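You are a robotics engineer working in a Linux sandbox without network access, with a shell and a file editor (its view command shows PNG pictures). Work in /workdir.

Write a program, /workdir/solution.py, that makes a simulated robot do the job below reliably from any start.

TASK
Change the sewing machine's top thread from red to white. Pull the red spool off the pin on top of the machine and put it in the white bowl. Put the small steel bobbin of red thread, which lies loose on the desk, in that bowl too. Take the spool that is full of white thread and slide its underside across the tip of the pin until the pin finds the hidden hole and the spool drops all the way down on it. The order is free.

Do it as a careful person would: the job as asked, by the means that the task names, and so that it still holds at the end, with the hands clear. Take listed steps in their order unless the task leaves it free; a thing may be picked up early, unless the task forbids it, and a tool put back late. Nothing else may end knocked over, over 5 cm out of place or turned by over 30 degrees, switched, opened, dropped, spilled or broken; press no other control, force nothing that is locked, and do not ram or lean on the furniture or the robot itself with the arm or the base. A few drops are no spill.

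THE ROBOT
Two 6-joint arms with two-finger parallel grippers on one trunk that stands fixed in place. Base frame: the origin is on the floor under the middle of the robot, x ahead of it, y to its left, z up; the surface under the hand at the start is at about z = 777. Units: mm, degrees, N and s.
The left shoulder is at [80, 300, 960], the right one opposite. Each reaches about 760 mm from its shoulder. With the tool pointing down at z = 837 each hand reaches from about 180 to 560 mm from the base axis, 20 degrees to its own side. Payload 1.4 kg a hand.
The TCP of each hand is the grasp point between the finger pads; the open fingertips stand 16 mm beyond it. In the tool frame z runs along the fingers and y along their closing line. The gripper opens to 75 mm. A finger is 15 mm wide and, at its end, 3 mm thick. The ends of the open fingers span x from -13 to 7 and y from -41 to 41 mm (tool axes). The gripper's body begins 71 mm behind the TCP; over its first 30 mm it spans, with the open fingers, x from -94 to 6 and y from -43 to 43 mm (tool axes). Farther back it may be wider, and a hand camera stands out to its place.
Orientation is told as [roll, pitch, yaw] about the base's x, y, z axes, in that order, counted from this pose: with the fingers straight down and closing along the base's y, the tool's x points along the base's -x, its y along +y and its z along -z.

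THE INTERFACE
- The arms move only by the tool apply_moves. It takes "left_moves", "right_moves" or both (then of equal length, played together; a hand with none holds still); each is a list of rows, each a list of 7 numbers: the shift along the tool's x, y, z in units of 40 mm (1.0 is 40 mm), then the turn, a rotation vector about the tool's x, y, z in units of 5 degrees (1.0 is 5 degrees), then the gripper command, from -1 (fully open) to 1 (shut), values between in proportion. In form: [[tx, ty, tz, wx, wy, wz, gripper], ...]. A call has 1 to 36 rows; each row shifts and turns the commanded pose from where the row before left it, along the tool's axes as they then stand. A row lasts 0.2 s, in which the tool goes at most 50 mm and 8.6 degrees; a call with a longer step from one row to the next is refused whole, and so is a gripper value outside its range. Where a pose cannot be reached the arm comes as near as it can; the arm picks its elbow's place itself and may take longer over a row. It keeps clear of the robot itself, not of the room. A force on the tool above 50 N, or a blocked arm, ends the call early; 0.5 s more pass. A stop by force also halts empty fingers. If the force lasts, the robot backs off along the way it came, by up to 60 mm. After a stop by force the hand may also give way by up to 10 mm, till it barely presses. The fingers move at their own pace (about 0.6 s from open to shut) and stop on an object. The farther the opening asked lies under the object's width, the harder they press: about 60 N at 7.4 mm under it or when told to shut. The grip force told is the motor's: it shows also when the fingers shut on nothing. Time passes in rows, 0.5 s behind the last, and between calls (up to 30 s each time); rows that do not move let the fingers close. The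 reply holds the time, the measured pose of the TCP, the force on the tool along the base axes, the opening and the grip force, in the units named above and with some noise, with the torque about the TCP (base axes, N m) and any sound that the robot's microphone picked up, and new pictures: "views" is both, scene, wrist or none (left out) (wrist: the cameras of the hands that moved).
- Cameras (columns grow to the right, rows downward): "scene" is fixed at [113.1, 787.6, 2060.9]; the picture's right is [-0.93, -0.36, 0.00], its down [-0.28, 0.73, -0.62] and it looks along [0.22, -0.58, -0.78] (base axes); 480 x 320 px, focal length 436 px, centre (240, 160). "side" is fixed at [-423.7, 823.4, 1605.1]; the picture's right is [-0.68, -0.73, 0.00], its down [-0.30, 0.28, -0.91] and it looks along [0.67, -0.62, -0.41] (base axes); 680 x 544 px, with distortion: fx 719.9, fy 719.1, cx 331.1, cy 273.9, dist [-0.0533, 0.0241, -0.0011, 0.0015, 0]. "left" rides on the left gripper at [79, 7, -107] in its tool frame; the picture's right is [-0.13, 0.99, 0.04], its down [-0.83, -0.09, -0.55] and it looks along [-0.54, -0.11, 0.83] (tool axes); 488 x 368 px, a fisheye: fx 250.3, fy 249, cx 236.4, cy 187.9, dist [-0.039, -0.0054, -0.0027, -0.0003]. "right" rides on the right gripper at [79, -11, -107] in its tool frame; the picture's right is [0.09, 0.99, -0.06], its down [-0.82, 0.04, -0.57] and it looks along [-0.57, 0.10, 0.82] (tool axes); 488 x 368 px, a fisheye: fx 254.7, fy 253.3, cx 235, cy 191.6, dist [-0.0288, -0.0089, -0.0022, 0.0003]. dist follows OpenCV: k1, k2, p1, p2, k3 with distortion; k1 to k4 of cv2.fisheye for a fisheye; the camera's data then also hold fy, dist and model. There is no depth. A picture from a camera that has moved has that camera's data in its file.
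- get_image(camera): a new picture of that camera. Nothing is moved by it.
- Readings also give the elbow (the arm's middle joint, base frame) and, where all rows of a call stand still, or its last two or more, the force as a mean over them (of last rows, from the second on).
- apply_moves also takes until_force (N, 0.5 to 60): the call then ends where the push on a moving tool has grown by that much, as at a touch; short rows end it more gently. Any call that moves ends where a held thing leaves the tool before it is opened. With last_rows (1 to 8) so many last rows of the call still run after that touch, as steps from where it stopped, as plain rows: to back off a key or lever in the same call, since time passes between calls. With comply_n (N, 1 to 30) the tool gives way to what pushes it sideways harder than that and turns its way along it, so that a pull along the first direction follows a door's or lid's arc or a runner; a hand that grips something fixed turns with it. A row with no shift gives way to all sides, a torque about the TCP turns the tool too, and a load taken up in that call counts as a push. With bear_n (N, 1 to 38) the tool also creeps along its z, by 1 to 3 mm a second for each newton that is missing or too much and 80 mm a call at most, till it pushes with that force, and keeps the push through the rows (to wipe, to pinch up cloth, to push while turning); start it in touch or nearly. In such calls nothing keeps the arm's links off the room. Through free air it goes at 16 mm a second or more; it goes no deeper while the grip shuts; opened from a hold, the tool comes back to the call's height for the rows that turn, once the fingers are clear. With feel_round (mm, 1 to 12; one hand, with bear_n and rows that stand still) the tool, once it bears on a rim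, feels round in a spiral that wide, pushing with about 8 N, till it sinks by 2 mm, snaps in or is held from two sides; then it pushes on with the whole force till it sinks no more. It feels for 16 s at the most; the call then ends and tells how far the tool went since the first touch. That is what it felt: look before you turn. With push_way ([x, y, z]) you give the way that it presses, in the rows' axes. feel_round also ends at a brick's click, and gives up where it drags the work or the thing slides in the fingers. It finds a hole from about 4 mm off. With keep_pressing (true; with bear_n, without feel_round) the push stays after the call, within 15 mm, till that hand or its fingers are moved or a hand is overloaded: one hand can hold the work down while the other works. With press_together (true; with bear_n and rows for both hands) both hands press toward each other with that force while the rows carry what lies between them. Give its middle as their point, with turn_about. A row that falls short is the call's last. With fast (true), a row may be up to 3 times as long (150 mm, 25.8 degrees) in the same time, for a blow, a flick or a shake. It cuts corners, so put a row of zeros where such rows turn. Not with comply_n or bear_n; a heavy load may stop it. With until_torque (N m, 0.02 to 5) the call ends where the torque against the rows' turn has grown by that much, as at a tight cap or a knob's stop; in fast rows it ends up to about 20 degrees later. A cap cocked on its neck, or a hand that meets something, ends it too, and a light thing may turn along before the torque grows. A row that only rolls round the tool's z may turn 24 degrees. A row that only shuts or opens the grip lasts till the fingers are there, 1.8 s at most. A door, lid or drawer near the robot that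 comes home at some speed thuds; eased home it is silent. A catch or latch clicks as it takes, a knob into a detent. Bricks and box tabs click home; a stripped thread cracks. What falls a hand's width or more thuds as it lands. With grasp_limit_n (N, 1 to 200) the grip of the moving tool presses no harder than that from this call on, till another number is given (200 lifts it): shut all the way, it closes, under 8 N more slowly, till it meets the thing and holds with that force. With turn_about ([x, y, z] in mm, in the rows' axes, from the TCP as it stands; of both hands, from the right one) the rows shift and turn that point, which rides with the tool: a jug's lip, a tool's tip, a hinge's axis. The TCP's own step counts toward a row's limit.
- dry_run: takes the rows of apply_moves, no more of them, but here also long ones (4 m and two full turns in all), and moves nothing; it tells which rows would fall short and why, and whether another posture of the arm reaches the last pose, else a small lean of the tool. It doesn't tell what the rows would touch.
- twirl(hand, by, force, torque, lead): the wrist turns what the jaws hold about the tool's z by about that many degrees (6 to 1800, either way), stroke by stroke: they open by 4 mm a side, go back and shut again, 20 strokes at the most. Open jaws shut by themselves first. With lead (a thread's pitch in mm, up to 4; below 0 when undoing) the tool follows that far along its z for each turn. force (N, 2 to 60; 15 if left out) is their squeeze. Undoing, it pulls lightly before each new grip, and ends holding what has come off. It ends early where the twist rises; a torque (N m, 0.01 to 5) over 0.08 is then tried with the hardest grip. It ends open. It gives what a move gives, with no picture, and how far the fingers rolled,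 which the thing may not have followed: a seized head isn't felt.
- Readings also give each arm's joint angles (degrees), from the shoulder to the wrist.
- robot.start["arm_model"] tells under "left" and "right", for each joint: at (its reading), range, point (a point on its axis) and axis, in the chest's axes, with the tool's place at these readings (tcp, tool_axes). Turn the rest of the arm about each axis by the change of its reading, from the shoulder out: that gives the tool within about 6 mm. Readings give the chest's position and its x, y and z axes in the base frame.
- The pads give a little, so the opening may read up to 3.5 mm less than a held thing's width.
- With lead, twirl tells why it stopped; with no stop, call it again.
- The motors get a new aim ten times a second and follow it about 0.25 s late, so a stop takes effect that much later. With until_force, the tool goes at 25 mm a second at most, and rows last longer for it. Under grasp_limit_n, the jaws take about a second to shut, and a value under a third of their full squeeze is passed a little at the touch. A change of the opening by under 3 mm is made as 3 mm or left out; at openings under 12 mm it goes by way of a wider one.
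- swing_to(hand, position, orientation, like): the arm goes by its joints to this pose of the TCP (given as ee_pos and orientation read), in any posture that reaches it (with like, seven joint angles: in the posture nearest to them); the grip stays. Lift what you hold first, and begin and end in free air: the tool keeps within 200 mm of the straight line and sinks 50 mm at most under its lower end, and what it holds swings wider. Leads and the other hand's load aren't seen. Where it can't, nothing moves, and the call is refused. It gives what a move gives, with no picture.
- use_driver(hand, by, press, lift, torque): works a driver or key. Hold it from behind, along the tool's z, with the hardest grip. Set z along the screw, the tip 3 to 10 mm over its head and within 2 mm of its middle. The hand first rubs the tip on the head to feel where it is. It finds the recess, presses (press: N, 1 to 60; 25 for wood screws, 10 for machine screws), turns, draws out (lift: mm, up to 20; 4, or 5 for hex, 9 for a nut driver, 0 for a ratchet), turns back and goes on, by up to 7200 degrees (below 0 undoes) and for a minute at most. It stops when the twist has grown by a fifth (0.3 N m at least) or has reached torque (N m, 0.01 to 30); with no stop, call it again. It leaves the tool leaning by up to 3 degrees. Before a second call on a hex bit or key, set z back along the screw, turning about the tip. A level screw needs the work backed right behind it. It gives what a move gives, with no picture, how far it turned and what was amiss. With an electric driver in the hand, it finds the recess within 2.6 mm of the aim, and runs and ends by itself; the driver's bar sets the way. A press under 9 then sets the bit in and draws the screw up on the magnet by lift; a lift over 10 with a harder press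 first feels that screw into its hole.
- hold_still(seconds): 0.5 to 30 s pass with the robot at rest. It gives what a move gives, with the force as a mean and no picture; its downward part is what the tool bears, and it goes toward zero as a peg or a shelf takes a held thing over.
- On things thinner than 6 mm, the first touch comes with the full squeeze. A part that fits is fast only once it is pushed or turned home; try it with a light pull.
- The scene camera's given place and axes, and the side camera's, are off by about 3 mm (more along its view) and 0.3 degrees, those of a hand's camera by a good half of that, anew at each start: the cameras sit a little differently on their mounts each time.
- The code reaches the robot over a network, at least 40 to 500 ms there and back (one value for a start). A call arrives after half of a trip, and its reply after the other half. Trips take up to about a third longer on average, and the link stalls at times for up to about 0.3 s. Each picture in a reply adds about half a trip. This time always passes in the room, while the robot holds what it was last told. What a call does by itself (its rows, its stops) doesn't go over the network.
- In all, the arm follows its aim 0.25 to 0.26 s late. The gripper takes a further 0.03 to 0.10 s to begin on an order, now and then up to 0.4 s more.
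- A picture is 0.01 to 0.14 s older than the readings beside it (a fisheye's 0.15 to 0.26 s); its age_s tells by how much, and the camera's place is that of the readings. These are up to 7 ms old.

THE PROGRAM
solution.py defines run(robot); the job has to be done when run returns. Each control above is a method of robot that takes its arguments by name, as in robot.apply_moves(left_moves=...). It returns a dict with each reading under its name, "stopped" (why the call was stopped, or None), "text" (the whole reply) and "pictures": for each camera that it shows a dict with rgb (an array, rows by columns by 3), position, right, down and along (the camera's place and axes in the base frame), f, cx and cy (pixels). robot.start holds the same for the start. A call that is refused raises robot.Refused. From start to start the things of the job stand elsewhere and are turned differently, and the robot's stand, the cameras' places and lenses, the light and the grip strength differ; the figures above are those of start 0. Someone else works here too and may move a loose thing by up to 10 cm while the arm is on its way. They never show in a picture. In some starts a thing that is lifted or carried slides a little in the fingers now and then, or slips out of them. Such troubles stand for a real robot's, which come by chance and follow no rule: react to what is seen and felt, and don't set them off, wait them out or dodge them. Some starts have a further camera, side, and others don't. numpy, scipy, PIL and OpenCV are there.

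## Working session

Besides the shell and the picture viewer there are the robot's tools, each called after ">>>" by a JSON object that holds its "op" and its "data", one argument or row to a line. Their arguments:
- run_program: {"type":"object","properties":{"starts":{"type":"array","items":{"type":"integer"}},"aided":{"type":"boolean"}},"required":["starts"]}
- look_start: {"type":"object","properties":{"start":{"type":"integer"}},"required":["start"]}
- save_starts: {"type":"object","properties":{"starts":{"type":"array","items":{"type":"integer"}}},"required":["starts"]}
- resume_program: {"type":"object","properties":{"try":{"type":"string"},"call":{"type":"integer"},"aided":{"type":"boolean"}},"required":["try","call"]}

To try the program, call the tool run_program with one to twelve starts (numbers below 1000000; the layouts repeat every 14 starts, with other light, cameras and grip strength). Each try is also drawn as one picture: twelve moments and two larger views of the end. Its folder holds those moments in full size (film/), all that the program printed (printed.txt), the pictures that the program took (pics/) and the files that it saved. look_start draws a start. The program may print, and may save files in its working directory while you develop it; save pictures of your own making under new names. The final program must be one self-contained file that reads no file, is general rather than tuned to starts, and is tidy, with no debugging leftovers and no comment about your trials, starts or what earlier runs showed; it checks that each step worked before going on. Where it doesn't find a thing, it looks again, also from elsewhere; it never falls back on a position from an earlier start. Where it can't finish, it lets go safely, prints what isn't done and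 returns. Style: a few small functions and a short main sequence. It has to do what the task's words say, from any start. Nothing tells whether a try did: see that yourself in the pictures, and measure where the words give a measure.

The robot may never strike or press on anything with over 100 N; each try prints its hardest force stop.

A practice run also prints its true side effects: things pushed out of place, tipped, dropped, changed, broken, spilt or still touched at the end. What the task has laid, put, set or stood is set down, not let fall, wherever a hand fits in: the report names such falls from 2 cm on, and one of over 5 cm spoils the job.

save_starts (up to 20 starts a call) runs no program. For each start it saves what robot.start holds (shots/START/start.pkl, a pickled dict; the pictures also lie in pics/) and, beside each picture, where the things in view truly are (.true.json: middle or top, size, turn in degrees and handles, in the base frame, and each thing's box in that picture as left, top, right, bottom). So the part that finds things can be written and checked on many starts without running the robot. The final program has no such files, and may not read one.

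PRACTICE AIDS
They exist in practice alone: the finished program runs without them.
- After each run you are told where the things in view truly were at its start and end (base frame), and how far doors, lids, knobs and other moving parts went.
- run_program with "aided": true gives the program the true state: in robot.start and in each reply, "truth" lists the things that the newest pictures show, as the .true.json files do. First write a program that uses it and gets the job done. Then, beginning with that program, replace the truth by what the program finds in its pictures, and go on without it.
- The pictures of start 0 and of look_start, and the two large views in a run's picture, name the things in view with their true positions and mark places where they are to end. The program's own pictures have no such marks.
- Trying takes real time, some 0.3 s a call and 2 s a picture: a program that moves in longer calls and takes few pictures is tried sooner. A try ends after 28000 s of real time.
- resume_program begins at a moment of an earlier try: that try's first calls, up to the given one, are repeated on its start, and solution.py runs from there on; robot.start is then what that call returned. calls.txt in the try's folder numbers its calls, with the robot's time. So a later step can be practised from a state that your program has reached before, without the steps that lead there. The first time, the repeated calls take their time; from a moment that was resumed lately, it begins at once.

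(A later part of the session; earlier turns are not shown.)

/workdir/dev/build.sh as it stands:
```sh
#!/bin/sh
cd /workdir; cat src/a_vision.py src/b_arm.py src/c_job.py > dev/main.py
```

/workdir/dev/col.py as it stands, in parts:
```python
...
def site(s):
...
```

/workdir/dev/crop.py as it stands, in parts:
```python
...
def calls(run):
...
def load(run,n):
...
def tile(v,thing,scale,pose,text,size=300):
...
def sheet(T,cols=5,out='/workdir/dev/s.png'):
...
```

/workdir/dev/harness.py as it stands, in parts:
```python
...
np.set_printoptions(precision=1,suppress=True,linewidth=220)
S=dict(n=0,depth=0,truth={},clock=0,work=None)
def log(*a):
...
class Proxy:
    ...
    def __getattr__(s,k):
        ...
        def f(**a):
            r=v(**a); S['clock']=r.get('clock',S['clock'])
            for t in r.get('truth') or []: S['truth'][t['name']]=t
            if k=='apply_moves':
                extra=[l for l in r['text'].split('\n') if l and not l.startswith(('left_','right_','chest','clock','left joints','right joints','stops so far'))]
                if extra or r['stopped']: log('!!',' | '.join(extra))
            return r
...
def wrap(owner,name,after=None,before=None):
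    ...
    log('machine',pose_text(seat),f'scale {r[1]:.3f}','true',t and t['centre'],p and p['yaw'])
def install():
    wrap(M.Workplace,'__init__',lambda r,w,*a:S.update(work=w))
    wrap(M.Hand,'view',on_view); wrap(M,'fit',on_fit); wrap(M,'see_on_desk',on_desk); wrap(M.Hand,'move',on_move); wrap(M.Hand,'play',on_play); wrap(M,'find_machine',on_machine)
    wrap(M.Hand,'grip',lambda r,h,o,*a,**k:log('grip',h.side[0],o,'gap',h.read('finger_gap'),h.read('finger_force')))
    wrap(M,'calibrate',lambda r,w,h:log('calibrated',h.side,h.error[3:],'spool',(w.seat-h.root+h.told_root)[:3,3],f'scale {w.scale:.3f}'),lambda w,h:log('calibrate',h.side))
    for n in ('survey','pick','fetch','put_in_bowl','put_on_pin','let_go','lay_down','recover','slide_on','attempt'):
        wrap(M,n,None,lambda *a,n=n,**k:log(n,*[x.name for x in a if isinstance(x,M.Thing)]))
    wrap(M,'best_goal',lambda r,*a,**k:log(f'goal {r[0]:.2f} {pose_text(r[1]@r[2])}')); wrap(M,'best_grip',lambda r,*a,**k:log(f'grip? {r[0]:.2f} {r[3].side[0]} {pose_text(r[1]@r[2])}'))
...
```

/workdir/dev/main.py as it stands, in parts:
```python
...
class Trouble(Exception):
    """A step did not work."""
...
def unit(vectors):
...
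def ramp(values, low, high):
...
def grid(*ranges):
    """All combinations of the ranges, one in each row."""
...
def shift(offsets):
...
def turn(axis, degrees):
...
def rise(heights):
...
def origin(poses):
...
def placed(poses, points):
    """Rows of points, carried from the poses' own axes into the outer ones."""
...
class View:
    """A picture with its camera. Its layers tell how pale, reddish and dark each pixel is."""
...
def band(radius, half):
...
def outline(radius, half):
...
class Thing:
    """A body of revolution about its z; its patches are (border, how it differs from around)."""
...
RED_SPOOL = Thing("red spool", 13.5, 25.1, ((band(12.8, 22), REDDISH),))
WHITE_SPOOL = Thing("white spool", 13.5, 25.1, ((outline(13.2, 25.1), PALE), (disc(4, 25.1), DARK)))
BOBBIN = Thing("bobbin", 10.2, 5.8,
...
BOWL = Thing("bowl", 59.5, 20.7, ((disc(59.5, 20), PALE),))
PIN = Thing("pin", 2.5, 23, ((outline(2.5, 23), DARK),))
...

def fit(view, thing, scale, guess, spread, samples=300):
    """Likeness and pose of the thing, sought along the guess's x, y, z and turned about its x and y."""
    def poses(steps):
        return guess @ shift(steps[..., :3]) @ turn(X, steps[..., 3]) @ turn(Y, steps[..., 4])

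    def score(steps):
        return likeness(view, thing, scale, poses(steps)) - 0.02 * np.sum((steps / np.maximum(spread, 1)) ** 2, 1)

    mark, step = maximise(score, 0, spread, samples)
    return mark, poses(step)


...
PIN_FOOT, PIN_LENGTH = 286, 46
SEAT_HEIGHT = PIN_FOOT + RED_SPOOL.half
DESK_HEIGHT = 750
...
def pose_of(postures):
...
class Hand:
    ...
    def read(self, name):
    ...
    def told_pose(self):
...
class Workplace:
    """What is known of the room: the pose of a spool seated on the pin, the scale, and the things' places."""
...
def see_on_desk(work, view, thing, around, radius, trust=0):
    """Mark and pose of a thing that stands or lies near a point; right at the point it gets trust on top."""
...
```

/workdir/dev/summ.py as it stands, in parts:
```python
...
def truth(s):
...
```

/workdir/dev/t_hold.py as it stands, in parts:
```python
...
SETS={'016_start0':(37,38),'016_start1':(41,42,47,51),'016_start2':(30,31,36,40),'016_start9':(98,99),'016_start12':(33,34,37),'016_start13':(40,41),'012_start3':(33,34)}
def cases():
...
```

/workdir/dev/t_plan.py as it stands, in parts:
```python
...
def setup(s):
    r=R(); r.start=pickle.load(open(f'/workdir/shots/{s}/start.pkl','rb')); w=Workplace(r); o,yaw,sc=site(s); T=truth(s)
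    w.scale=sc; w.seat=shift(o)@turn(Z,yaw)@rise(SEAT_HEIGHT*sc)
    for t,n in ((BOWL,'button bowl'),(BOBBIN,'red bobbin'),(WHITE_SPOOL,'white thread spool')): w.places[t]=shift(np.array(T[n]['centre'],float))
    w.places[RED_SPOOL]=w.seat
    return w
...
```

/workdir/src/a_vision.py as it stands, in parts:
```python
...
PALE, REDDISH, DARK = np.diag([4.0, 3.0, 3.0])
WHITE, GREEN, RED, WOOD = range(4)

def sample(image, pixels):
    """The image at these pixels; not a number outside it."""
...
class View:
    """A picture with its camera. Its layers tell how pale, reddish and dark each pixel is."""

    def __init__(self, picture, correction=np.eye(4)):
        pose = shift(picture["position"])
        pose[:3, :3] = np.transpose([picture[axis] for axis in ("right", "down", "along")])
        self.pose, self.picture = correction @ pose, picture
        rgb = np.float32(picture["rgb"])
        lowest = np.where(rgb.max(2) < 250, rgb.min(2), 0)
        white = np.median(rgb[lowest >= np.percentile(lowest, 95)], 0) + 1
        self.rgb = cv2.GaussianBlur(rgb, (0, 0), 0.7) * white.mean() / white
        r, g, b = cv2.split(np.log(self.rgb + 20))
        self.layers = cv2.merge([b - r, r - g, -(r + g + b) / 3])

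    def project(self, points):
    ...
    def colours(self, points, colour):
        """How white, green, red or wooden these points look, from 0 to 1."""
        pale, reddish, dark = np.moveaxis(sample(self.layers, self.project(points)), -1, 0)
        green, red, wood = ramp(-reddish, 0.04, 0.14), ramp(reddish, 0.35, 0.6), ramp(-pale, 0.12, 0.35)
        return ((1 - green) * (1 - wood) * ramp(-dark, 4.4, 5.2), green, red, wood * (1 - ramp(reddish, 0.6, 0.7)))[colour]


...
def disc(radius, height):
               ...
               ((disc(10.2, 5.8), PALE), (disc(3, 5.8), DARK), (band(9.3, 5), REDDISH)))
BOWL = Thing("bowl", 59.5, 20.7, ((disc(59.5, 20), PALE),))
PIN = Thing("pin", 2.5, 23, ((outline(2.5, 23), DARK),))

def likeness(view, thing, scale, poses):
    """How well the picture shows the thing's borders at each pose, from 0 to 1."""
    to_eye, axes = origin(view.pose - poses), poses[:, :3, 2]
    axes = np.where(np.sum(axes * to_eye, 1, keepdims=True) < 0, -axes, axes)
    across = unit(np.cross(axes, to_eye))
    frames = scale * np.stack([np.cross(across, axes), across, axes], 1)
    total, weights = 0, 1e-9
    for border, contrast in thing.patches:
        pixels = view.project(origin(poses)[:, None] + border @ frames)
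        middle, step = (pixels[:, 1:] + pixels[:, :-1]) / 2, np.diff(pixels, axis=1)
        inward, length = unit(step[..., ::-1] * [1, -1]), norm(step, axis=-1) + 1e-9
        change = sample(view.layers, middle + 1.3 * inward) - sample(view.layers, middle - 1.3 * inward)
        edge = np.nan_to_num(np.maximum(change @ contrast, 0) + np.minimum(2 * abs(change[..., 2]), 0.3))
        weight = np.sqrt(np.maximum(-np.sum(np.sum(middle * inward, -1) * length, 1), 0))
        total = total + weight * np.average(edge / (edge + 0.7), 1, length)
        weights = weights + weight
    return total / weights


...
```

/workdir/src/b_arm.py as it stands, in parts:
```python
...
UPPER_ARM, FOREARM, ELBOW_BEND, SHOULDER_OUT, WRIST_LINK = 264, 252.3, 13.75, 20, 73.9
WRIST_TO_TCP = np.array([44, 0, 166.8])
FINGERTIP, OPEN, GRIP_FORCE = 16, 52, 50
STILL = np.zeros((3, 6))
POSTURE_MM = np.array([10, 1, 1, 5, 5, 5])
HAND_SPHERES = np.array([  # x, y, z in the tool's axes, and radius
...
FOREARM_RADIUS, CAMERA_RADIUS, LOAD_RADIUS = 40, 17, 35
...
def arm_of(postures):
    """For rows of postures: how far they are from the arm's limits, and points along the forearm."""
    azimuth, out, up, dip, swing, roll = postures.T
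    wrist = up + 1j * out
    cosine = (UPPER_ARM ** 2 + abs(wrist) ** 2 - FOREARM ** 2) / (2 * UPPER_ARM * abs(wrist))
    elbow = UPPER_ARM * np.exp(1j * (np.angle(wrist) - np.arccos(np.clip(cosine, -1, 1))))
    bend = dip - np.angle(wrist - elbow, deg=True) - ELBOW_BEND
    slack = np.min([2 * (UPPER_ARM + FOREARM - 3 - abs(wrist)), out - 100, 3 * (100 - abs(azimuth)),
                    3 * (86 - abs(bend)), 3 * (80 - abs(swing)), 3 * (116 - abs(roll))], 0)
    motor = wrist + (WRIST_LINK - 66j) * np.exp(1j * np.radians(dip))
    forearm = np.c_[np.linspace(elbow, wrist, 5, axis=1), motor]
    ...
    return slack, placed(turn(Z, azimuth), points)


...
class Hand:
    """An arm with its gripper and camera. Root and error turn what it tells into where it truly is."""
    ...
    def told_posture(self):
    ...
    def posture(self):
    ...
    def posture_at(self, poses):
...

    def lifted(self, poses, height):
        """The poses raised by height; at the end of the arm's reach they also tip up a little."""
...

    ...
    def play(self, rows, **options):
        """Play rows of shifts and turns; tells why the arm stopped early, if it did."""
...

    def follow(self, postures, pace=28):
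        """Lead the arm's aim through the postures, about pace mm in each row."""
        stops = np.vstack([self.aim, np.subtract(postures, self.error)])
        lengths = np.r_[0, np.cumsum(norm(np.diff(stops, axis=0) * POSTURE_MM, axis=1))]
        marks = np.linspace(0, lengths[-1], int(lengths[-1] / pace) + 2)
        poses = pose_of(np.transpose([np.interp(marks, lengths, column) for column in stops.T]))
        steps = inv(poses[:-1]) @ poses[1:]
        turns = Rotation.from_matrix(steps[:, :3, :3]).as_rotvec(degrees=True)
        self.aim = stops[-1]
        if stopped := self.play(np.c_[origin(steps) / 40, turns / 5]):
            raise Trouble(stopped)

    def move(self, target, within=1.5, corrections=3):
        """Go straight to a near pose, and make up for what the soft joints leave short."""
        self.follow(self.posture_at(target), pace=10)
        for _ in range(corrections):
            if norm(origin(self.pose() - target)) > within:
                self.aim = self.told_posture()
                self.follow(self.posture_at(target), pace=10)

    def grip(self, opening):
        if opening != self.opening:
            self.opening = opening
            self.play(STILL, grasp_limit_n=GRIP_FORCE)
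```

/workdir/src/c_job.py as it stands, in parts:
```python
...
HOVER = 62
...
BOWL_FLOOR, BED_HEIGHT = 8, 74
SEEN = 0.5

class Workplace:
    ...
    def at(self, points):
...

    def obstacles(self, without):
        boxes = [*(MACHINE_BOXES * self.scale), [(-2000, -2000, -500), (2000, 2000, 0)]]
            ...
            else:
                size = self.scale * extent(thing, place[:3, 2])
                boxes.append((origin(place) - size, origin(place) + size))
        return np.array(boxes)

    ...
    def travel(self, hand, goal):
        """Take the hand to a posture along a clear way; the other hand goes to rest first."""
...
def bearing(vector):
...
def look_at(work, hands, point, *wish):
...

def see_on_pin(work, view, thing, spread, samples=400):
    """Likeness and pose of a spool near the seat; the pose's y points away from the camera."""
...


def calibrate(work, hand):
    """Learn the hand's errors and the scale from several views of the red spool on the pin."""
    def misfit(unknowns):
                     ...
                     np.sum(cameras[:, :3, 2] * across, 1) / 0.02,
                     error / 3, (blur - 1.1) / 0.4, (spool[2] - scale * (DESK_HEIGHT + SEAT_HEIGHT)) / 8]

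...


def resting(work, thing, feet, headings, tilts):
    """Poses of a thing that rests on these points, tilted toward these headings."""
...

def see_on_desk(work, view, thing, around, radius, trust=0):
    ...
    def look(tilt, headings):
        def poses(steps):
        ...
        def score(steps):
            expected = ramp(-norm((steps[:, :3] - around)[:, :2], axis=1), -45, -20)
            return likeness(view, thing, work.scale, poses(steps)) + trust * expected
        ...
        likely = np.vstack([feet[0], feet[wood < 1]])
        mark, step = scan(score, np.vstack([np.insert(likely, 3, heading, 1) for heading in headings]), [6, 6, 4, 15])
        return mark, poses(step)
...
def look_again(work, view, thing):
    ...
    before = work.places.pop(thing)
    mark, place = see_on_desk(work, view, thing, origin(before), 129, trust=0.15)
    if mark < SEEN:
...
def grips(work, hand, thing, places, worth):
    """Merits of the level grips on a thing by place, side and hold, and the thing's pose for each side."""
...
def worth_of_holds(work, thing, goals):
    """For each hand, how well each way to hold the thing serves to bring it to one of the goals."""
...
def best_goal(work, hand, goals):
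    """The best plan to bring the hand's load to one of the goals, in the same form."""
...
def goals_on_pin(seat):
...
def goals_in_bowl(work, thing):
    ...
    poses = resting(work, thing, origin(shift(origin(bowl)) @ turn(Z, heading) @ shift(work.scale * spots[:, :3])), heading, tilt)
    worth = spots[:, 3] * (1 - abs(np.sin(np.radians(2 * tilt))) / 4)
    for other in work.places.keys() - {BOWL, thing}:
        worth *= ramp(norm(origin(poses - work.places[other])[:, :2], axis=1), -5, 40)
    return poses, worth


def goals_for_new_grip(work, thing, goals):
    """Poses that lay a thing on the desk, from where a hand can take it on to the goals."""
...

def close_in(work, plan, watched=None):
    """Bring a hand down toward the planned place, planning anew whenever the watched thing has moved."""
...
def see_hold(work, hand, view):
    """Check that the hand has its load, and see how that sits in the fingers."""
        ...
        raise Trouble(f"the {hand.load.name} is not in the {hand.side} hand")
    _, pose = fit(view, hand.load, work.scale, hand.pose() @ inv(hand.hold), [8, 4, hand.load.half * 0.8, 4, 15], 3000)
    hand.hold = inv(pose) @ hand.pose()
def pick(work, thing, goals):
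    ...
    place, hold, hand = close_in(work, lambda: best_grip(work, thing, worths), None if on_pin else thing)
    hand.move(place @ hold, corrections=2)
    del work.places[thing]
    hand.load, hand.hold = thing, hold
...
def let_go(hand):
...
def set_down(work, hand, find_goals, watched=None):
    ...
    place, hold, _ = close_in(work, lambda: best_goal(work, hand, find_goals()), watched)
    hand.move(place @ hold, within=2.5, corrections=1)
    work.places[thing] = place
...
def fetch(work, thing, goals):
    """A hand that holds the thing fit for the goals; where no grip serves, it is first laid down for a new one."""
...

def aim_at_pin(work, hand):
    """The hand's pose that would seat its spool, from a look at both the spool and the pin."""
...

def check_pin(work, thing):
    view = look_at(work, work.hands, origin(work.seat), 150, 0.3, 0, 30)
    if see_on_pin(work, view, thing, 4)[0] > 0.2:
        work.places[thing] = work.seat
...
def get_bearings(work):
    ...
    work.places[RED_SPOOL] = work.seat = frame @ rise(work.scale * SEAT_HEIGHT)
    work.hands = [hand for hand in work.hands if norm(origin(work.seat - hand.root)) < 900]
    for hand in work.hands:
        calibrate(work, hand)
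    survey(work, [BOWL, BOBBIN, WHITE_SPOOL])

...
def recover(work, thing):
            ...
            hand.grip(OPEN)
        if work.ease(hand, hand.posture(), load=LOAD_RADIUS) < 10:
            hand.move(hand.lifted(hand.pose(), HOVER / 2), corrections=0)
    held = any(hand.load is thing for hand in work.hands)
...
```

```bash
cd /workdir
cp dev/main.py dev/old_main.py
cat > dev/t_desk.py <<'E'
"""t_desk.py module run-glob... : marks of hits and false findings of see_on_desk (no trust)."""
import sys,pickle,glob,importlib; sys.path.insert(0,'/workdir/dev')
import numpy as np
from crop import calls
from summ import truth
M=importlib.import_module(sys.argv[1])
np.set_printoptions(precision=2,suppress=True,linewidth=200)
NAME={'bowl':'button bowl','bobbin':'red bobbin','white spool':'white thread spool','red spool':'red thread spool'}
TH={t.name:t for t in (M.RED_SPOOL,M.WHITE_SPOOL,M.BOBBIN,M.BOWL)}
def one(a):
    run,c=a; d=pickle.load(open(f'{run}/v_{c[1]:03d}.pkl','rb')); v=M.View(d['picture']); v.pose=d['pose']
    w=M.Workplace.__new__(M.Workplace); w.seat,w.scale=d['seat'],d['scale']
    off=M.origin(w.seat)-truth(int(run.split('start')[1])%14)['red thread spool']['centre']
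    w.places={M.BOWL:M.shift(d['truth']['button bowl']['centre']+off)}
    m,p=M.see_on_desk(w,v,TH[c[2]],c[4],max(c[5],129)); e=M.origin(p)-off-d['truth'][NAME[c[2]]]['centre']
    return c[2],'survey' if c[5]>150 else 'near',f'{run[-10:]}:{c[1]}',m,e
if __name__=='__main__':
    from multiprocessing import Pool
    A=[]
    for g in sys.argv[2:]:
        for run in sorted(glob.glob('/workdir/runs/'+g)):
            C=[c for c in calls(run) if c[0]=='desk' and c[5]>100]; A+=[(run,c) for c in C[:45]]
    R=Pool(2).map(one,A); pickle.dump(R,open('/tmp/desk.pkl','wb'))
    for t in TH:
        for k in ('survey','near'):
            r=[x for x in R if x[:2]==(t,k)]; hit=[x for x in r if np.linalg.norm(x[4])<20]; bad=[x for x in r if np.linalg.norm(x[4])>=20]
            if not r: continue
            hit.sort(key=lambda x:x[3]); bad.sort(key=lambda x:-x[3]); E=np.array([x[4] for x in hit])
            print(t,k,len(hit),'hits low',[f'{x[2]} {x[3]:.2f}' for x in hit[:3]],f'med {hit[len(hit)//2][3]:.2f} dz {E[:,2].mean():.1f}+-{E[:,2].std():.1f}' if hit else '','|',len(bad),'false',[f'{x[2]} {x[3]:.2f}' for x in bad[:3]])
E
time OMP_NUM_THREADS=1 python3 dev/t_desk.py old_main '016*' '012_start3' | tr -d "'" | sed 's/[0-9]*_start/s/g'
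```

```text
red spool near 6 hits low [s13:31 0.57, s12:24 0.63, s0:29 0.67] med 0.69 dz -3.8+-2.7 | 0 false []
white spool survey 13 hits low [s1:18 0.45, s1:17 0.58, s9:11 0.60] med 0.63 dz -0.0+-3.4 | 15 false [s13:18 0.43, s9:8 0.41, s3:18 0.41]
white spool near 32 hits low [s1:35 0.39, s3:31 0.44, s1:34 0.44] med 0.57 dz -0.6+-2.9 | 0 false []
bobbin survey 13 hits low [s9:8 0.49, s9:44 0.51, s2:9 0.59] med 0.62 dz -1.8+-3.9 | 16 false [s0:15 0.46, s2:11 0.41, s0:18 0.40]
bobbin near 27 hits low [s2:17 0.44, s3:24 0.48, s13:27 0.49] med 0.62 dz -2.2+-2.1 | 1 false [s9:43 0.39]
bowl survey 15 hits low [s9:37 0.44, s9:23 0.45, s2:9 0.49] med 0.63 dz 1.5+-0.8 | 21 false [s2:11 0.52, s3:17 0.38, s12:11 0.35]
bowl near 51 hits low [s9:19 0.36, s9:20 0.38, s9:17 0.39] med 0.60 dz 0.1+-1.3 | 10 false [s9:21 0.46, s9:42 0.41, s9:31 0.41]
real	1m9.053s
user	1m54.713s
sys	0m4.918s
```

```bash
cd /workdir && python3 - <<'E'
a=open('src/a_vision.py').read()
a=a.replace('''        self.rgb = cv2.GaussianBlur(rgb, (0, 0), 0.7) * white.mean() / white
        r, g, b = cv2.split(np.log(self.rgb + 20))
        self.layers = cv2.merge([b - r, r - g, -(r + g + b) / 3])
''','''        rgb = cv2.GaussianBlur(rgb, (0, 0), 0.7) * white.mean() / white + 20
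        self.tints = np.log(rgb) @ TINTS
        self.contrasts = rgb / cv2.GaussianBlur(rgb, (0, 0), 6) @ TINTS
''')
a=a.replace("WHITE, GREEN, RED, WOOD = range(4)","TINTS = np.float32([(-1, 0, 1), (1, -1, 0), (-1 / 3, -1 / 3, -1 / 3)]).T\nWHITE, GREEN, RED, WOOD = range(4)")
a=a.replace("sample(self.layers, self.project","sample(self.tints, self.project").replace("view.layers","view.contrasts")
a=a.replace("Its layers tell","Its tints tell")
a=a.replace("def likeness(view, thing, scale, poses):","def likeness(view, thing, scale, poses, any_edge=0.3):")
a=a.replace("np.minimum(2 * abs(change[..., 2]), 0.3)","np.minimum(2 * abs(change[..., 2]), any_edge)")
a=a.replace("((disc(59.5, 20), PALE),)","((disc(59.5, 20), PALE - DARK / 3),)")
open('src/a_vision.py','w').write(a)
s=open('dev/t_desk.py').read()
s=s.replace("f'{run[-10:]}:{c[1]}',m,e","f'{run[-10:]}:{c[1]}',m,e,(run,c[1],w.scale,p)")
open('dev/t_desk.py','w').write(s)
E
cat > dev/worst.py <<'E'
import sys,pickle; sys.path.insert(0,'/workdir/dev')
from crop import *
R=pickle.load(open('/tmp/desk.pkl','rb'))
hit=sorted([x for x in R if norm(x[4])<20],key=lambda x:x[3])[:7]; bad=sorted([x for x in R if norm(x[4])>=20],key=lambda x:-x[3])[:7]
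sheet([tile(load(*x[5][:2]),TH[x[0]],*x[5][2:],f'{x[2].split("start")[1]} {x[0]} {x[3]:.2f}',200) for x in hit+bad],7)
E
sh dev/build.sh; OMP_NUM_THREADS=1 python3 dev/t_desk.py main '016*' '012_start3' | tr -d "'" | sed 's/[0-9]*_start/s/g'; python3 dev/worst.py
```

```text
red spool near 6 hits low [s13:31 0.52, s12:24 0.55, s0:29 0.59] med 0.61 dz -1.8+-2.0 | 0 false []
white spool survey 13 hits low [s1:18 0.44, s1:17 0.52, s3:16 0.55] med 0.59 dz -0.9+-3.6 | 15 false [s9:8 0.43, s12:8 0.40, s13:18 0.39]
white spool near 32 hits low [s1:35 0.34, s3:31 0.40, s1:34 0.40] med 0.51 dz -1.5+-2.6 | 0 false []
bobbin survey 12 hits low [s9:44 0.45, s9:8 0.47, s2:9 0.57] med 0.59 dz -1.0+-4.1 | 17 false [s0:18 0.42, s0:15 0.42, s2:11 0.42]
bobbin near 27 hits low [s2:17 0.41, s3:24 0.43, s13:27 0.44] med 0.59 dz -2.2+-2.2 | 1 false [s9:43 0.39]
bowl survey 15 hits low [s9:37 0.43, s9:23 0.47, s2:9 0.51] med 0.60 dz 0.7+-1.1 | 21 false [s2:11 0.44, s9:11 0.38, s3:17 0.37]
bowl near 55 hits low [s9:29 0.40, s9:34 0.41, s9:43 0.41] med 0.62 dz -0.3+-1.4 | 6 false [s9:21 0.47, s9:42 0.44, s9:35 0.44]
```

View /workdir/dev/s.png

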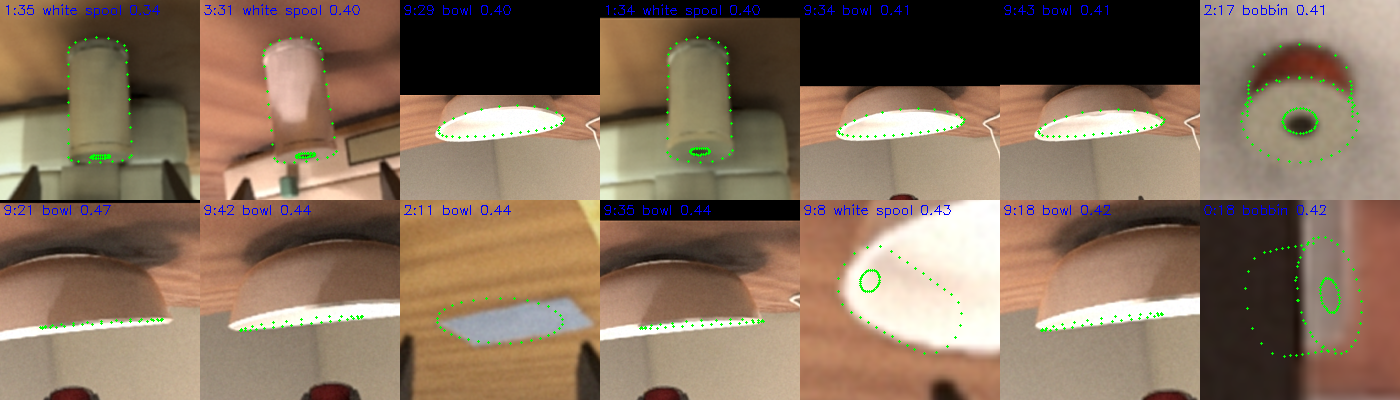

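```bash
cd /workdir && cat > dev/t_cal3.py <<'E'
import sys,pickle,glob; sys.path.insert(0,'/workdir/dev')
import main as M
from crop import *
from col import site
from summ import truth
import t_hold
np.set_printoptions(precision=1,suppress=True,linewidth=200)
src=open('/workdir/dev/main.py').read(); src=src[src.index('def calibrate'):src.index('def resting')]
class R: pass
def one(run):
    s=int(run.split('start')[1]); r=R(); r.start=pickle.load(open(f'/workdir/shots/{s}/start.pkl','rb')); out=[]
    ns=[c[1] for c in calls(run) if c[0]=='fit' and c[2]=='red spool' and c[1]<=14]
    for var in sys.argv[1:]:
        exec(src.replace('(blur - 1.1) / 0.4',var),M.__dict__)
        w=Workplace(r); d=load(run,1).d; w.seat,w.scale=d['seat'],d['scale']; line=f'{run[-10:]} {var}'
        def pose(h,n):
            d=load(run,n).d; h.told_pose=lambda: h.told_root@pose_of(d['told']); v=View(d['picture'],h.pose()@inv(h.told_pose())); v.d=d; return v
        for h in w.hands:
            mine=[n for n in ns if load(run,n).d['side']==h.side]
            if len(mine)<7: continue
            M.look_at=lambda *a: pose(h,mine.pop(0)); M.calibrate(w,h)
            line+=f' {h.side[0]} {100*(w.scale/site(s)[2]-1):.1f}% {h.error[3:]}'
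        for rr,n,v,g in t_hold.cases():
            if rr!=run.split('/')[-1] or n not in t_hold.SETS[rr][:2]: continue
            h=[h for h in w.hands if h.side==v.d['side']][0]; g=inv(v.d['tool'])@g; v=pose(h,n); t=v.d['truth']
            m,p=fit(v,WHITE_SPOOL,w.scale,h.pose()@g,[10,4,20,4,20],3000,9)
            gp=shift(origin(w.seat))@turn(Z,bearing(origin(w.seat-v.pose))-90)@rise(-25.1*w.scale)
            line+=f" {m:.2f} {(origin(p-gp)-np.subtract(t['white thread spool']['centre'],t['spool pin']['top']))@gp[:3,:3]} t{np.degrees(np.arccos(p[2,2])):.0f}/{t['white thread spool'].get('tilt',0)}"
        out.append(line)
    return '\n'.join(out)
if __name__=='__main__':
    from multiprocessing import Pool
    print('\n'.join(Pool(2).map(one,['/workdir/runs/'+r for r in t_hold.SETS])))
E
python3 - <<'E'
a=open('/workdir/src/a_vision.py').read()
a=a.replace('''def fit(view, thing, scale, guess, spread, samples=300):''','''def fit(view, thing, scale, guess, spread, samples, any_edge=0.3):''').replace("poses(steps)) - 0.02 *","poses(steps), any_edge) - 0.02 *")
a=a.replace('''WHITE_SPOOL = Thing("white spool", 13.5, 25.1, ((outline(13.2, 25.1), PALE), (disc(4, 25.1), DARK)))''','''GROOVES = [(band(13, 0.7) + (0, 0, height), 2 * DARK) for height in (-21.8, 21.8)]
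WHITE_SPOOL = Thing("white spool", 13.5, 25.1, ((outline(13.1, 25.1), PALE), (disc(4, 25.1), DARK), *GROOVES))''')
open('/workdir/src/a_vision.py','w').write(a)
c=open('/workdir/src/c_job.py').read()
c=c.replace("-45, -20)","-50, -5)").replace("[6, 6, 4, 15])","[8, 8, 8, 15])")
open('/workdir/src/c_job.py','w').write(c)
E
sh dev/build.sh; OMP_NUM_THREADS=1 python3 dev/t_cal3.py 'blur/0.01' '(blur-.3)/0.3' | sed 's/  */ /g'; OMP_NUM_THREADS=1 python3 dev/t_desk.py main '016*' '012_start3' | tr -d "'" | sed 's/[0-9]*_start/s/g'
```

```text
016_start0 blur/0.01 l -2.6% [ 2.2 -1.6 0.2] r -4.0% [-2.5 -0.3 1.3] 0.49 [ 0.1 -7.5 -1.1] t13/7 0.49 [ 0.5 -6.5 -0.8] t9/6
016_start0 (blur-.3)/0.3 l 0.3% [ 2.1 -1.6 0.2] r -0.0% [-2.6 -0.3 1.3] 0.49 [ 0.2 -1.7 1. ] t14/7 0.48 [ 0.6 -1.1 1.7] t13/6
016_start1 blur/0.01 l -6.4% [ 2.6 1.4 -1.2] r -5.8% [-0.4 1.7 -0.7] 0.39 [ 3.5 -11.2 -0.6] t11/9 0.40 [-0.5 -5.7 -1.5] t5/7
016_start1 (blur-.3)/0.3 l -0.4% [ 2.5 1.2 -1.2] r -0.3% [-0.5 1.6 -0.6] 0.40 [ 3.8 -4.4 1.5] t11/9 0.41 [ 0.1 -4.6 1.1] t10/7
016_start2 blur/0.01 r -6.1% [-0.9 1.3 2.7] 0.40 [-3. -0.6 -2.6] t11/7 0.41 [ 0. 0.5 -0.8] t11/5
016_start2 (blur-.3)/0.3 r 0.2% [-1.2 1.1 2.7] 0.40 [-2.2 5.8 3.2] t11/7 0.42 [0.3 2.6 1.2] t5/5
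016_start9 blur/0.01 l -4.5% [-1.5 2. 0.3] 0.45 [-1.1 -1.2 -1.6] t13/171 0.44 [ 0.2 -2. -0.9] t14/170
016_start9 (blur-.3)/0.3 l 0.3% [-1.8 1.7 0.4] 0.45 [-0.8 1.8 2.8] t13/171 0.44 [0.4 0.9 3.6] t14/170
16_start12 blur/0.01 l -2.6% [ 2.8 -0.5 -1.8] 0.44 [ 2.6 -8. -0.2] t9/9 0.43 [ 0.3 -8.1 -0.4] t9/9
16_start12 (blur-.3)/0.3 l 0.5% [ 2.8 -0.6 -1.7] 0.44 [ 2.6 -3. 1.5] t9/9 0.43 [ 0.3 -3.2 1.3] t9/9
16_start13 blur/0.01 l -6.2% [-10.3 2.3 0.5] r -2.9% [2.6 2.6 0. ] 0.47 [-0.6 -3.1 -1.7] t9/8 0.46 [ 1.3 -1.6 2.2] t13/8
16_start13 (blur-.3)/0.3 l 4.7% [-12.7 2.6 0.6] r 0.1% [ 2.3 2.6 -0. ] 0.47 [-0.6 -0.3 1.2] t9/8 0.46 [ 1.2 -2.5 1. ] t8/8
012_start3 blur/0.01 l -4.9% [ 0.4 -0.3 -1.9] r -5.2% [ 0.8 -0.6 -2.6] 0.38 [-4. -2.7 0.3] t19/15 0.37 [-2.1 -2.2 2.6] t3/7
012_start3 (blur-.3)/0.3 l 0.2% [ 0.3 -0.3 -1.9] r -0.0% [ 0.7 -0.6 -2.6] 0.41 [-3.7 0.8 2.5] t12/15 0.39 [-1.8 -2.4 1.4] t7/7
red spool near 6 hits low [s13:31 0.52, s12:24 0.55, s0:29 0.59] med 0.61 dz -1.1+-2.3 | 0 false []
white spool survey 12 hits low [s1:18 0.42, s1:17 0.50, s13:17 0.51] med 0.55 dz 2.1+-3.1 | 16 false [s9:8 0.40, s12:8 0.39, s3:16 0.39]
white spool near 32 hits low [s1:35 0.36, s3:31 0.38, s1:34 0.38] med 0.49 dz -2.6+-3.4 | 0 false []
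bobbin survey 12 hits low [s9:44 0.45, s9:8 0.47, s2:9 0.57] med 0.59 dz -1.3+-5.6 | 17 false [s0:15 0.43, s0:18 0.42, s2:11 0.42]
bobbin near 27 hits low [s2:17 0.42, s3:24 0.43, s13:27 0.45] med 0.59 dz -2.7+-2.7 | 1 false [s9:43 0.39]
bowl survey 15 hits low [s9:37 0.44, s9:23 0.47, s2:9 0.51] med 0.65 dz 1.1+-1.4 | 21 false [s2:11 0.44, s9:11 0.39, s3:17 0.37]
bowl near 55 hits low [s9:29 0.42, s9:34 0.42, s9:43 0.42] med 0.62 dz 0.1+-1.8 | 6 false [s9:21 0.49, s9:35 0.45, s9:42 0.44]
```

```bash
cd /workdir && python3 - <<'E'
b=open('src/b_arm.py').read()
old=b[b.index('    def follow(self'):]
new='''    def follow(self, postures, pace=28):
        """Lead the arm's aim through the postures, about pace mm in each row."""
        stops = np.vstack([self.aim, np.subtract(postures, self.error)])
        stops[1:, 1:3] *= np.minimum(1, REACH / norm(stops[1:, 1:3], axis=1, keepdims=True))
        lengths = np.r_[0, np.cumsum(norm(np.diff(stops, axis=0) * POSTURE_MM, axis=1))]
        marks = np.linspace(0, lengths[-1], int(lengths[-1] / pace) + 2)
        poses = pose_of(np.transpose([np.interp(marks, lengths, column) for column in stops.T]))
        steps = inv(poses[:-1]) @ poses[1:]
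        turns = Rotation.from_matrix(steps[:, :3, :3]).as_rotvec(degrees=True)
        self.aim = stops[-1]
        if stopped := self.play(np.c_[origin(steps) / 40, turns / 5]):
            raise Trouble(stopped)

    def nudge(self, change, pace):
        self.follow(self.aim + self.error + change, pace)

    def move(self, target, within=2, corrections=2):
        """Go straight to a near pose, and aim beyond it by what the soft joints leave short."""
        self.follow(self.posture_at(target), pace=8)
        for _ in range(corrections):
            if within < self.distance(target) < BLOCKED:
                self.nudge(self.posture_at(target) - self.posture(), pace=4)

    def distance(self, pose):
        return norm(origin(self.pose() - pose))

    def grip(self, opening):
        """Open or shut the fingers, with the arm first relieved of any push."""
        if opening != self.opening:
            self.follow(self.posture(), pace=8)
            self.opening = opening
            self.play(np.zeros((3, 6)), grasp_limit_n=GRIP_FORCE)
'''
b=b.replace(old,new).replace("STILL = np.zeros((3, 6))\n","")
b=b.replace("FINGERTIP, OPEN, GRIP_FORCE = 16, 52, 50","REACH = UPPER_ARM + FOREARM - 0.7\nFINGERTIP, OPEN, GRIP_FORCE, BLOCKED = 16, 52, 50, 20")
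b=b.replace("2 * (UPPER_ARM + FOREARM - 3 - abs(wrist))","2 * (REACH - 2.3 - abs(wrist))")
open('src/b_arm.py','w').write(b)

c=open('src/c_job.py').read()
c=c.replace("SEEN = 0.5","SEEN = 0.47").replace("trust=0.15","trust=0.18")
c=c.replace("boxes.append((origin(place) - size, origin(place) + size))","boxes.append((origin(place) - size, origin(place) + size + FINGERTIP * Z))")
old=c[c.index('def see_on_pin'):c.index('def resting')]
new='''def see_on_pin(work, view, thing, spread, any_edge=0.3):
    """Likeness and pose of a thing near the seat; the pose's y points away from the camera."""
    guess = shift(origin(work.seat)) @ turn(Z, bearing(origin(work.seat - view.pose)) - 90)
    return fit(view, thing, work.scale, guess, [spread, spread, spread, 0, 8], 2000 + int(5 * spread ** 2), any_edge)


def calibrate(work, hand, guess, doubt):
    """Learn the hand's errors and the scale from views of the red spool; returns its place by that hand."""
    def misfit(unknowns):
        error, spool, (scale, blur) = np.r_[0, 0, 0, unknowns[:3]], unknowns[3:6], unknowns[6:]
        told, seen, across = (np.array(column) for column in zip(*sightings))
        cameras = inv(hand.told_root @ pose_of(told + error) @ hand.mount)
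        expected = placed(cameras, spool[None])[:, 0]
        return np.r_[np.ravel(unit(expected) - unit(seen)) / 0.004,
                     (norm(expected, axis=1) * (1 / norm(seen, axis=1) + blur / 4000) - scale) / 0.012,
                     np.sum(cameras[:, :3, 2] * across, 1) / 0.02,
                     (spool[2] - scale * (DESK_HEIGHT + SEAT_HEIGHT)) / 8,
                     (unknowns - usual) / (3, 3, 3, doubt, doubt, doubt, doubt ** 2 / 1e5, 0.3)]

    sightings = []
    usual = unknowns = np.r_[0, 0, 0, guess, work.scale, 0.3]
    hand.root = shift(origin(work.seat) - guess) @ hand.told_root
    for wish in [(350, 0.3, 0, 50), (240, 0.1, 30, 45), (240, 0.55, -30, 70), (150, 0.1, -20, 55),
                 (150, 0.55, 20, 80), (150, 0.3, 0, 40), (350, 0.1, 0, 55)]:
        view = look_at(work, [hand], origin(work.seat), *wish)
        mark, pose = see_on_pin(work, view, RED_SPOOL, 12 + (doubt + 20) / 3 ** len(sightings))
        if mark > SEEN:
            pose = inv(view.pose) @ pose
            sightings.append((hand.told_posture(), origin(pose) / work.scale, pose[:3, 0]))
            unknowns = least_squares(misfit, unknowns, loss="soft_l1", x_scale="jac").x
            hand.error[3:], work.scale = unknowns[:3], unknowns[6]
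            hand.root = shift(origin(work.seat) - unknowns[3:6]) @ hand.told_root
    if len(sightings) < 4:
        raise Trouble("the red spool is not to be seen on the pin")
    return unknowns[3:6]


'''
c=c.replace(old,new)
c=c.replace('''    work.hands = [hand for hand in work.hands if norm(origin(work.seat - hand.root)) < 900]
    for hand in work.hands:
        calibrate(work, hand)
''','''    near, far = sorted(work.hands, key=lambda hand: norm(origin(work.seat - hand.root)))
    spool = calibrate(work, near, origin(work.seat), doubt=50)
    if norm(spool - origin(far.root)) < 880:
        calibrate(work, far, spool, doubt=10)
    else:
        work.hands.remove(far)
''')
c=c.replace('''    worth = spots[:, 3] * (1 - abs(np.sin(np.radians(2 * tilt))) / 4)
    for other in work.places.keys() - {BOWL, thing}:
        worth *= ramp(norm(origin(poses - work.places[other])[:, :2], axis=1), -5, 40)
    return poses, worth
''','''    flat = 1 - abs(np.sin(np.radians(2 * tilt))) / 4
    return poses, spots[:, 3] * flat * ramp(work.room_at(origin(poses), {BOWL, thing}), -15, 30)
''')
c=c.replace('''    def obstacles(self''','''    def room_at(self, points, without):
        """How far each point is to the side of the nearest thing."""
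        gaps = [norm((points - origin(self.places[thing]))[:, :2], axis=1) - self.scale * max(thing.radius, thing.half)
                for thing in self.places.keys() - without]
        return np.min(gaps, 0, initial=1000)

    def obstacles(self''')
old=c[c.index('def goals_for_new_grip'):c.index('def close_in')]
new='''def goals_on_desk(work, thing, tilt=90):
    """Poses that lay a thing on a free part of the desk."""
    x, y, heading = grid(range(-235, -139, 30), range(-200, 401, 50), range(0, 360, 15)).T
    feet = work.at(np.c_[x, y, 0 * x])
    return resting(work, thing, feet, heading, tilt), np.ones(len(feet)) * ramp(work.room_at(feet, {thing}), 40, 70)


def goals_for_new_grip(work, thing, goals):
    """Poses that lay a thing on the desk, from where a hand can take it on to the goals."""
    lying, worth = goals_on_desk(work, thing)
    worth *= np.max([grips(work, hand, thing, lying, onward)[0].max((1, 2))
                     for hand, onward in worth_of_holds(work, thing, goals).items()], 0)
    tilts = np.array([90, 75, 60])
    poses = np.concatenate([goals_on_desk(work, thing, tilt)[0][worth > 0] for tilt in tilts])
    return poses, np.outer((tilts / 90) ** 2, worth[worth > 0]).ravel()


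'''
c=c.replace(old,new)
c=c.replace("[8, 4, hand.load.half * 0.8, 4, 15], 3000)","[10, 4, hand.load.half * 0.8, 4, 15], 4000, 9)")
c=c.replace('''    hand.move(place @ hold, corrections=2)
''','''    hand.move(place @ hold, within=1.5)
    if hand.distance(place @ hold) > 8:
        raise Trouble(f"the {hand.side} hand does not get down to the {thing.name}")
''')
c=c.replace("hand.move(place @ hold, within=2.5, corrections=1)","hand.move(place @ hold, corrections=1)")
old=c[c.index('def aim_at_pin'):c.index('def check_pin')]
new='''def underside(work, hand):
    return origin(hand.pose() @ inv(hand.hold) @ rise(-work.scale * hand.load.half))


def see_tip(work, view):
    return see_on_pin(work, view, PIN, 7)[1] @ rise(work.scale * PIN.half)


def hold_over(work, hand, tip, height):
    """The hand's best pose with the underside of its spool so far above the pin's tip."""
    seat = tip @ rise(work.scale * (hand.load.half - PIN_LENGTH))
    _, place, hold, _ = best_goal(work, hand, goals_on_pin(seat))
    return hand.lifted(place @ hold, work.scale * PIN_LENGTH + height)


def line_up(work, hand, short):
    """Hold the spool just above the pin's tip, so many mm short of it along the arm; returns the tip."""
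    view = hand.view()
    see_hold(work, hand, view)
    outward, aside, _ = hand.arm_axes()
    hand.move(shift(-short * outward - 5 * aside) @ hold_over(work, hand, see_tip(work, view), 5))
    for _ in range(8):
        tip = see_tip(work, hand.view())
        miss = hand.arm_axes()[1] @ (origin(tip) - underside(work, hand))
        if abs(miss) < 0.7:
            break
        hand.sway(miss)
    return tip


def slide_across(work, hand, tip):
    """Slide the spool outward, bearing lightly on the tip; tells whether the pin has gone into the hole."""
    start = underside(work, hand)
    for _ in range(25):
        hand.nudge((0, 1.2, -1.8, 0, 0, 0), pace=1)
        if underside(work, hand)[2] < origin(tip)[2] - 8:
            hand.move(rise(origin(tip)[2] - 20 - underside(work, hand)[2]) @ hand.pose(), within=6, corrections=1)
            return max(hand.sway(way) for way in (12, -24, 12)) < 12
        if hand.arm_axes()[0] @ (underside(work, hand) - start) > 17:
            break
    return False


def put_on_pin(work, thing):
    """Slide the spool across the pin's tip until it sinks, and let it down."""
    hand, tip = fetch(work, thing, goals_on_pin(work.seat)), work.frame @ rise(work.scale * (PIN_FOOT + PIN_LENGTH))
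    work.travel(hand, hand.posture_at(hold_over(work, hand, tip, 30)))
    for short in (7, 2, 11):
        hand.move(shift(-12 * hand.arm_axes()[1]) @ hold_over(work, hand, tip, 20), within=4)
        if slide_across(work, hand, line_up(work, hand, short)):
            found = shift((underside(work, hand) - origin(tip)) * (1, 1, 0))
            hand.move(found @ hold_over(work, hand, tip, -38), within=6, corrections=1)
            let_go(hand)
            return check_pin(work, thing)
        hand.move(hand.lifted(hand.pose(), origin(tip)[2] + 15 - underside(work, hand)[2]), within=4)
    raise Trouble("the pin has not found the hole")


'''
c=c.replace(old,new)
c=c.replace("150, 0.3, 0, 30)\n    if see_on_pin(work, view, thing, 4)[0] > 0.2","150, 0.3, 30, 50)\n    if see_on_pin(work, view, thing, 6, 9)[0] > 0.25")
c=c.replace("load=LOAD_RADIUS) < 10:\n            hand.move(hand.lifted(hand.pose(), HOVER / 2), corrections=0)","load=LOAD_RADIUS + 20) < -5:\n            hand.move(hand.lifted(hand.pose(), HOVER), corrections=0)")
open('src/c_job.py','w').write(c)

b=open('src/b_arm.py').read()
b=b.replace('''    def move(self''','''    def sway(self, way):
        """Swing the whole arm so many mm to its left; tells how far the hand went."""
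        before = self.pose()
        self.nudge((np.degrees(way / norm(origin(before - self.root)[:2])), 0, 0, 0, 0, 0), pace=1 + abs(way) / 6)
        return self.distance(before)

    def move(self''')
b=b.replace('''    def lifted(self''','''    def arm_axes(self):
        """Outward along the arm, to its left, and up."""
        return turn(Z, self.posture()[0])[:3, :3].T

    def lifted(self''')
open('src/b_arm.py','w').write(b)

h=open('dev/harness.py').read()
h=h.replace("S=dict(n=0,","S=dict(n=0,calls=0,").replace("r=v(**a); S['clock']","r=v(**a); S['calls']+=1; S['clock']")
h=h.replace("lambda r,w,h:log('calibrated'","lambda r,w,h,*a,**k:log('calibrated'").replace("lambda w,h:log('calibrate',h.side)","lambda w,h,*a,**k:log('calibrate',h.side)")
h=h.replace("def install():",'''TH={t.name:t for t in (M.RED_SPOOL,M.WHITE_SPOOL,M.BOBBIN,M.BOWL)}
def save(w,tag):
    st=dict(seat=w.seat,scale=w.scale,places={t.name:(None if p is w.seat else p) for t,p in w.places.items()},
      hands=[{k:(v.name if isinstance(v,M.Thing) else v) for k,v in vars(h).items() if k not in('robot','reply')} for h in w.hands])
    pickle.dump(st,open(f"state_{S['calls']}.pkl",'wb')); log('STATE',tag,S['calls'])
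def restore(robot,path):
    st=pickle.load(open(path,'rb')); w=M.Workplace.__new__(M.Workplace); w.robot=robot; w.seat,w.scale=st['seat'],st['scale']; S['work']=w
    w.places={TH[k]:(w.seat if p is None else p) for k,p in st['places'].items()}; w.hands=[]
    for d in st['hands']:
        h=M.Hand.__new__(M.Hand); vars(h).update(d); h.load=TH.get(h.load); h.robot=robot; h.reply=robot.start; w.hands.append(h)
    return w
def before_slide(w,h,tip,*a):
    S['trace']=[]; S['tip']=tip; t=S['truth']; log('slide from',h.arm_axes()@(M.underside(w,h)-tip[:3,3]),'true centre',t and h.arm_axes()@np.subtract(t['white thread spool']['centre'],t['spool pin']['top']),t and t['white thread spool'].get('tilt'),'posture',h.posture())
def on_nudge(r,h,*a,**k):
    if 'trace' in S: S['trace'].append('%.0f,%.0f,%.0f'%tuple(h.arm_axes()@(M.underside(S['work'],h)-S['tip'][:3,3])))
def after_slide(r,w,h,*a): log('slid',r,' '.join(S.pop('trace')).replace('-0','0'),h.read('ft_force'))
def install():
    wrap(M,'slide_across',after_slide,before_slide); wrap(M.Hand,'nudge',on_nudge); wrap(M,'line_up',None,lambda w,*a:save(w,'line_up'))''')
open('dev/harness.py','w').write(h)
E
sh dev/build.sh; python3 -c "import sys; sys.path.insert(0,'dev'); import harness"; cat solution.py
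```

```text
import sys
sys.path.insert(0, '/workdir/dev')
from harness import run
```

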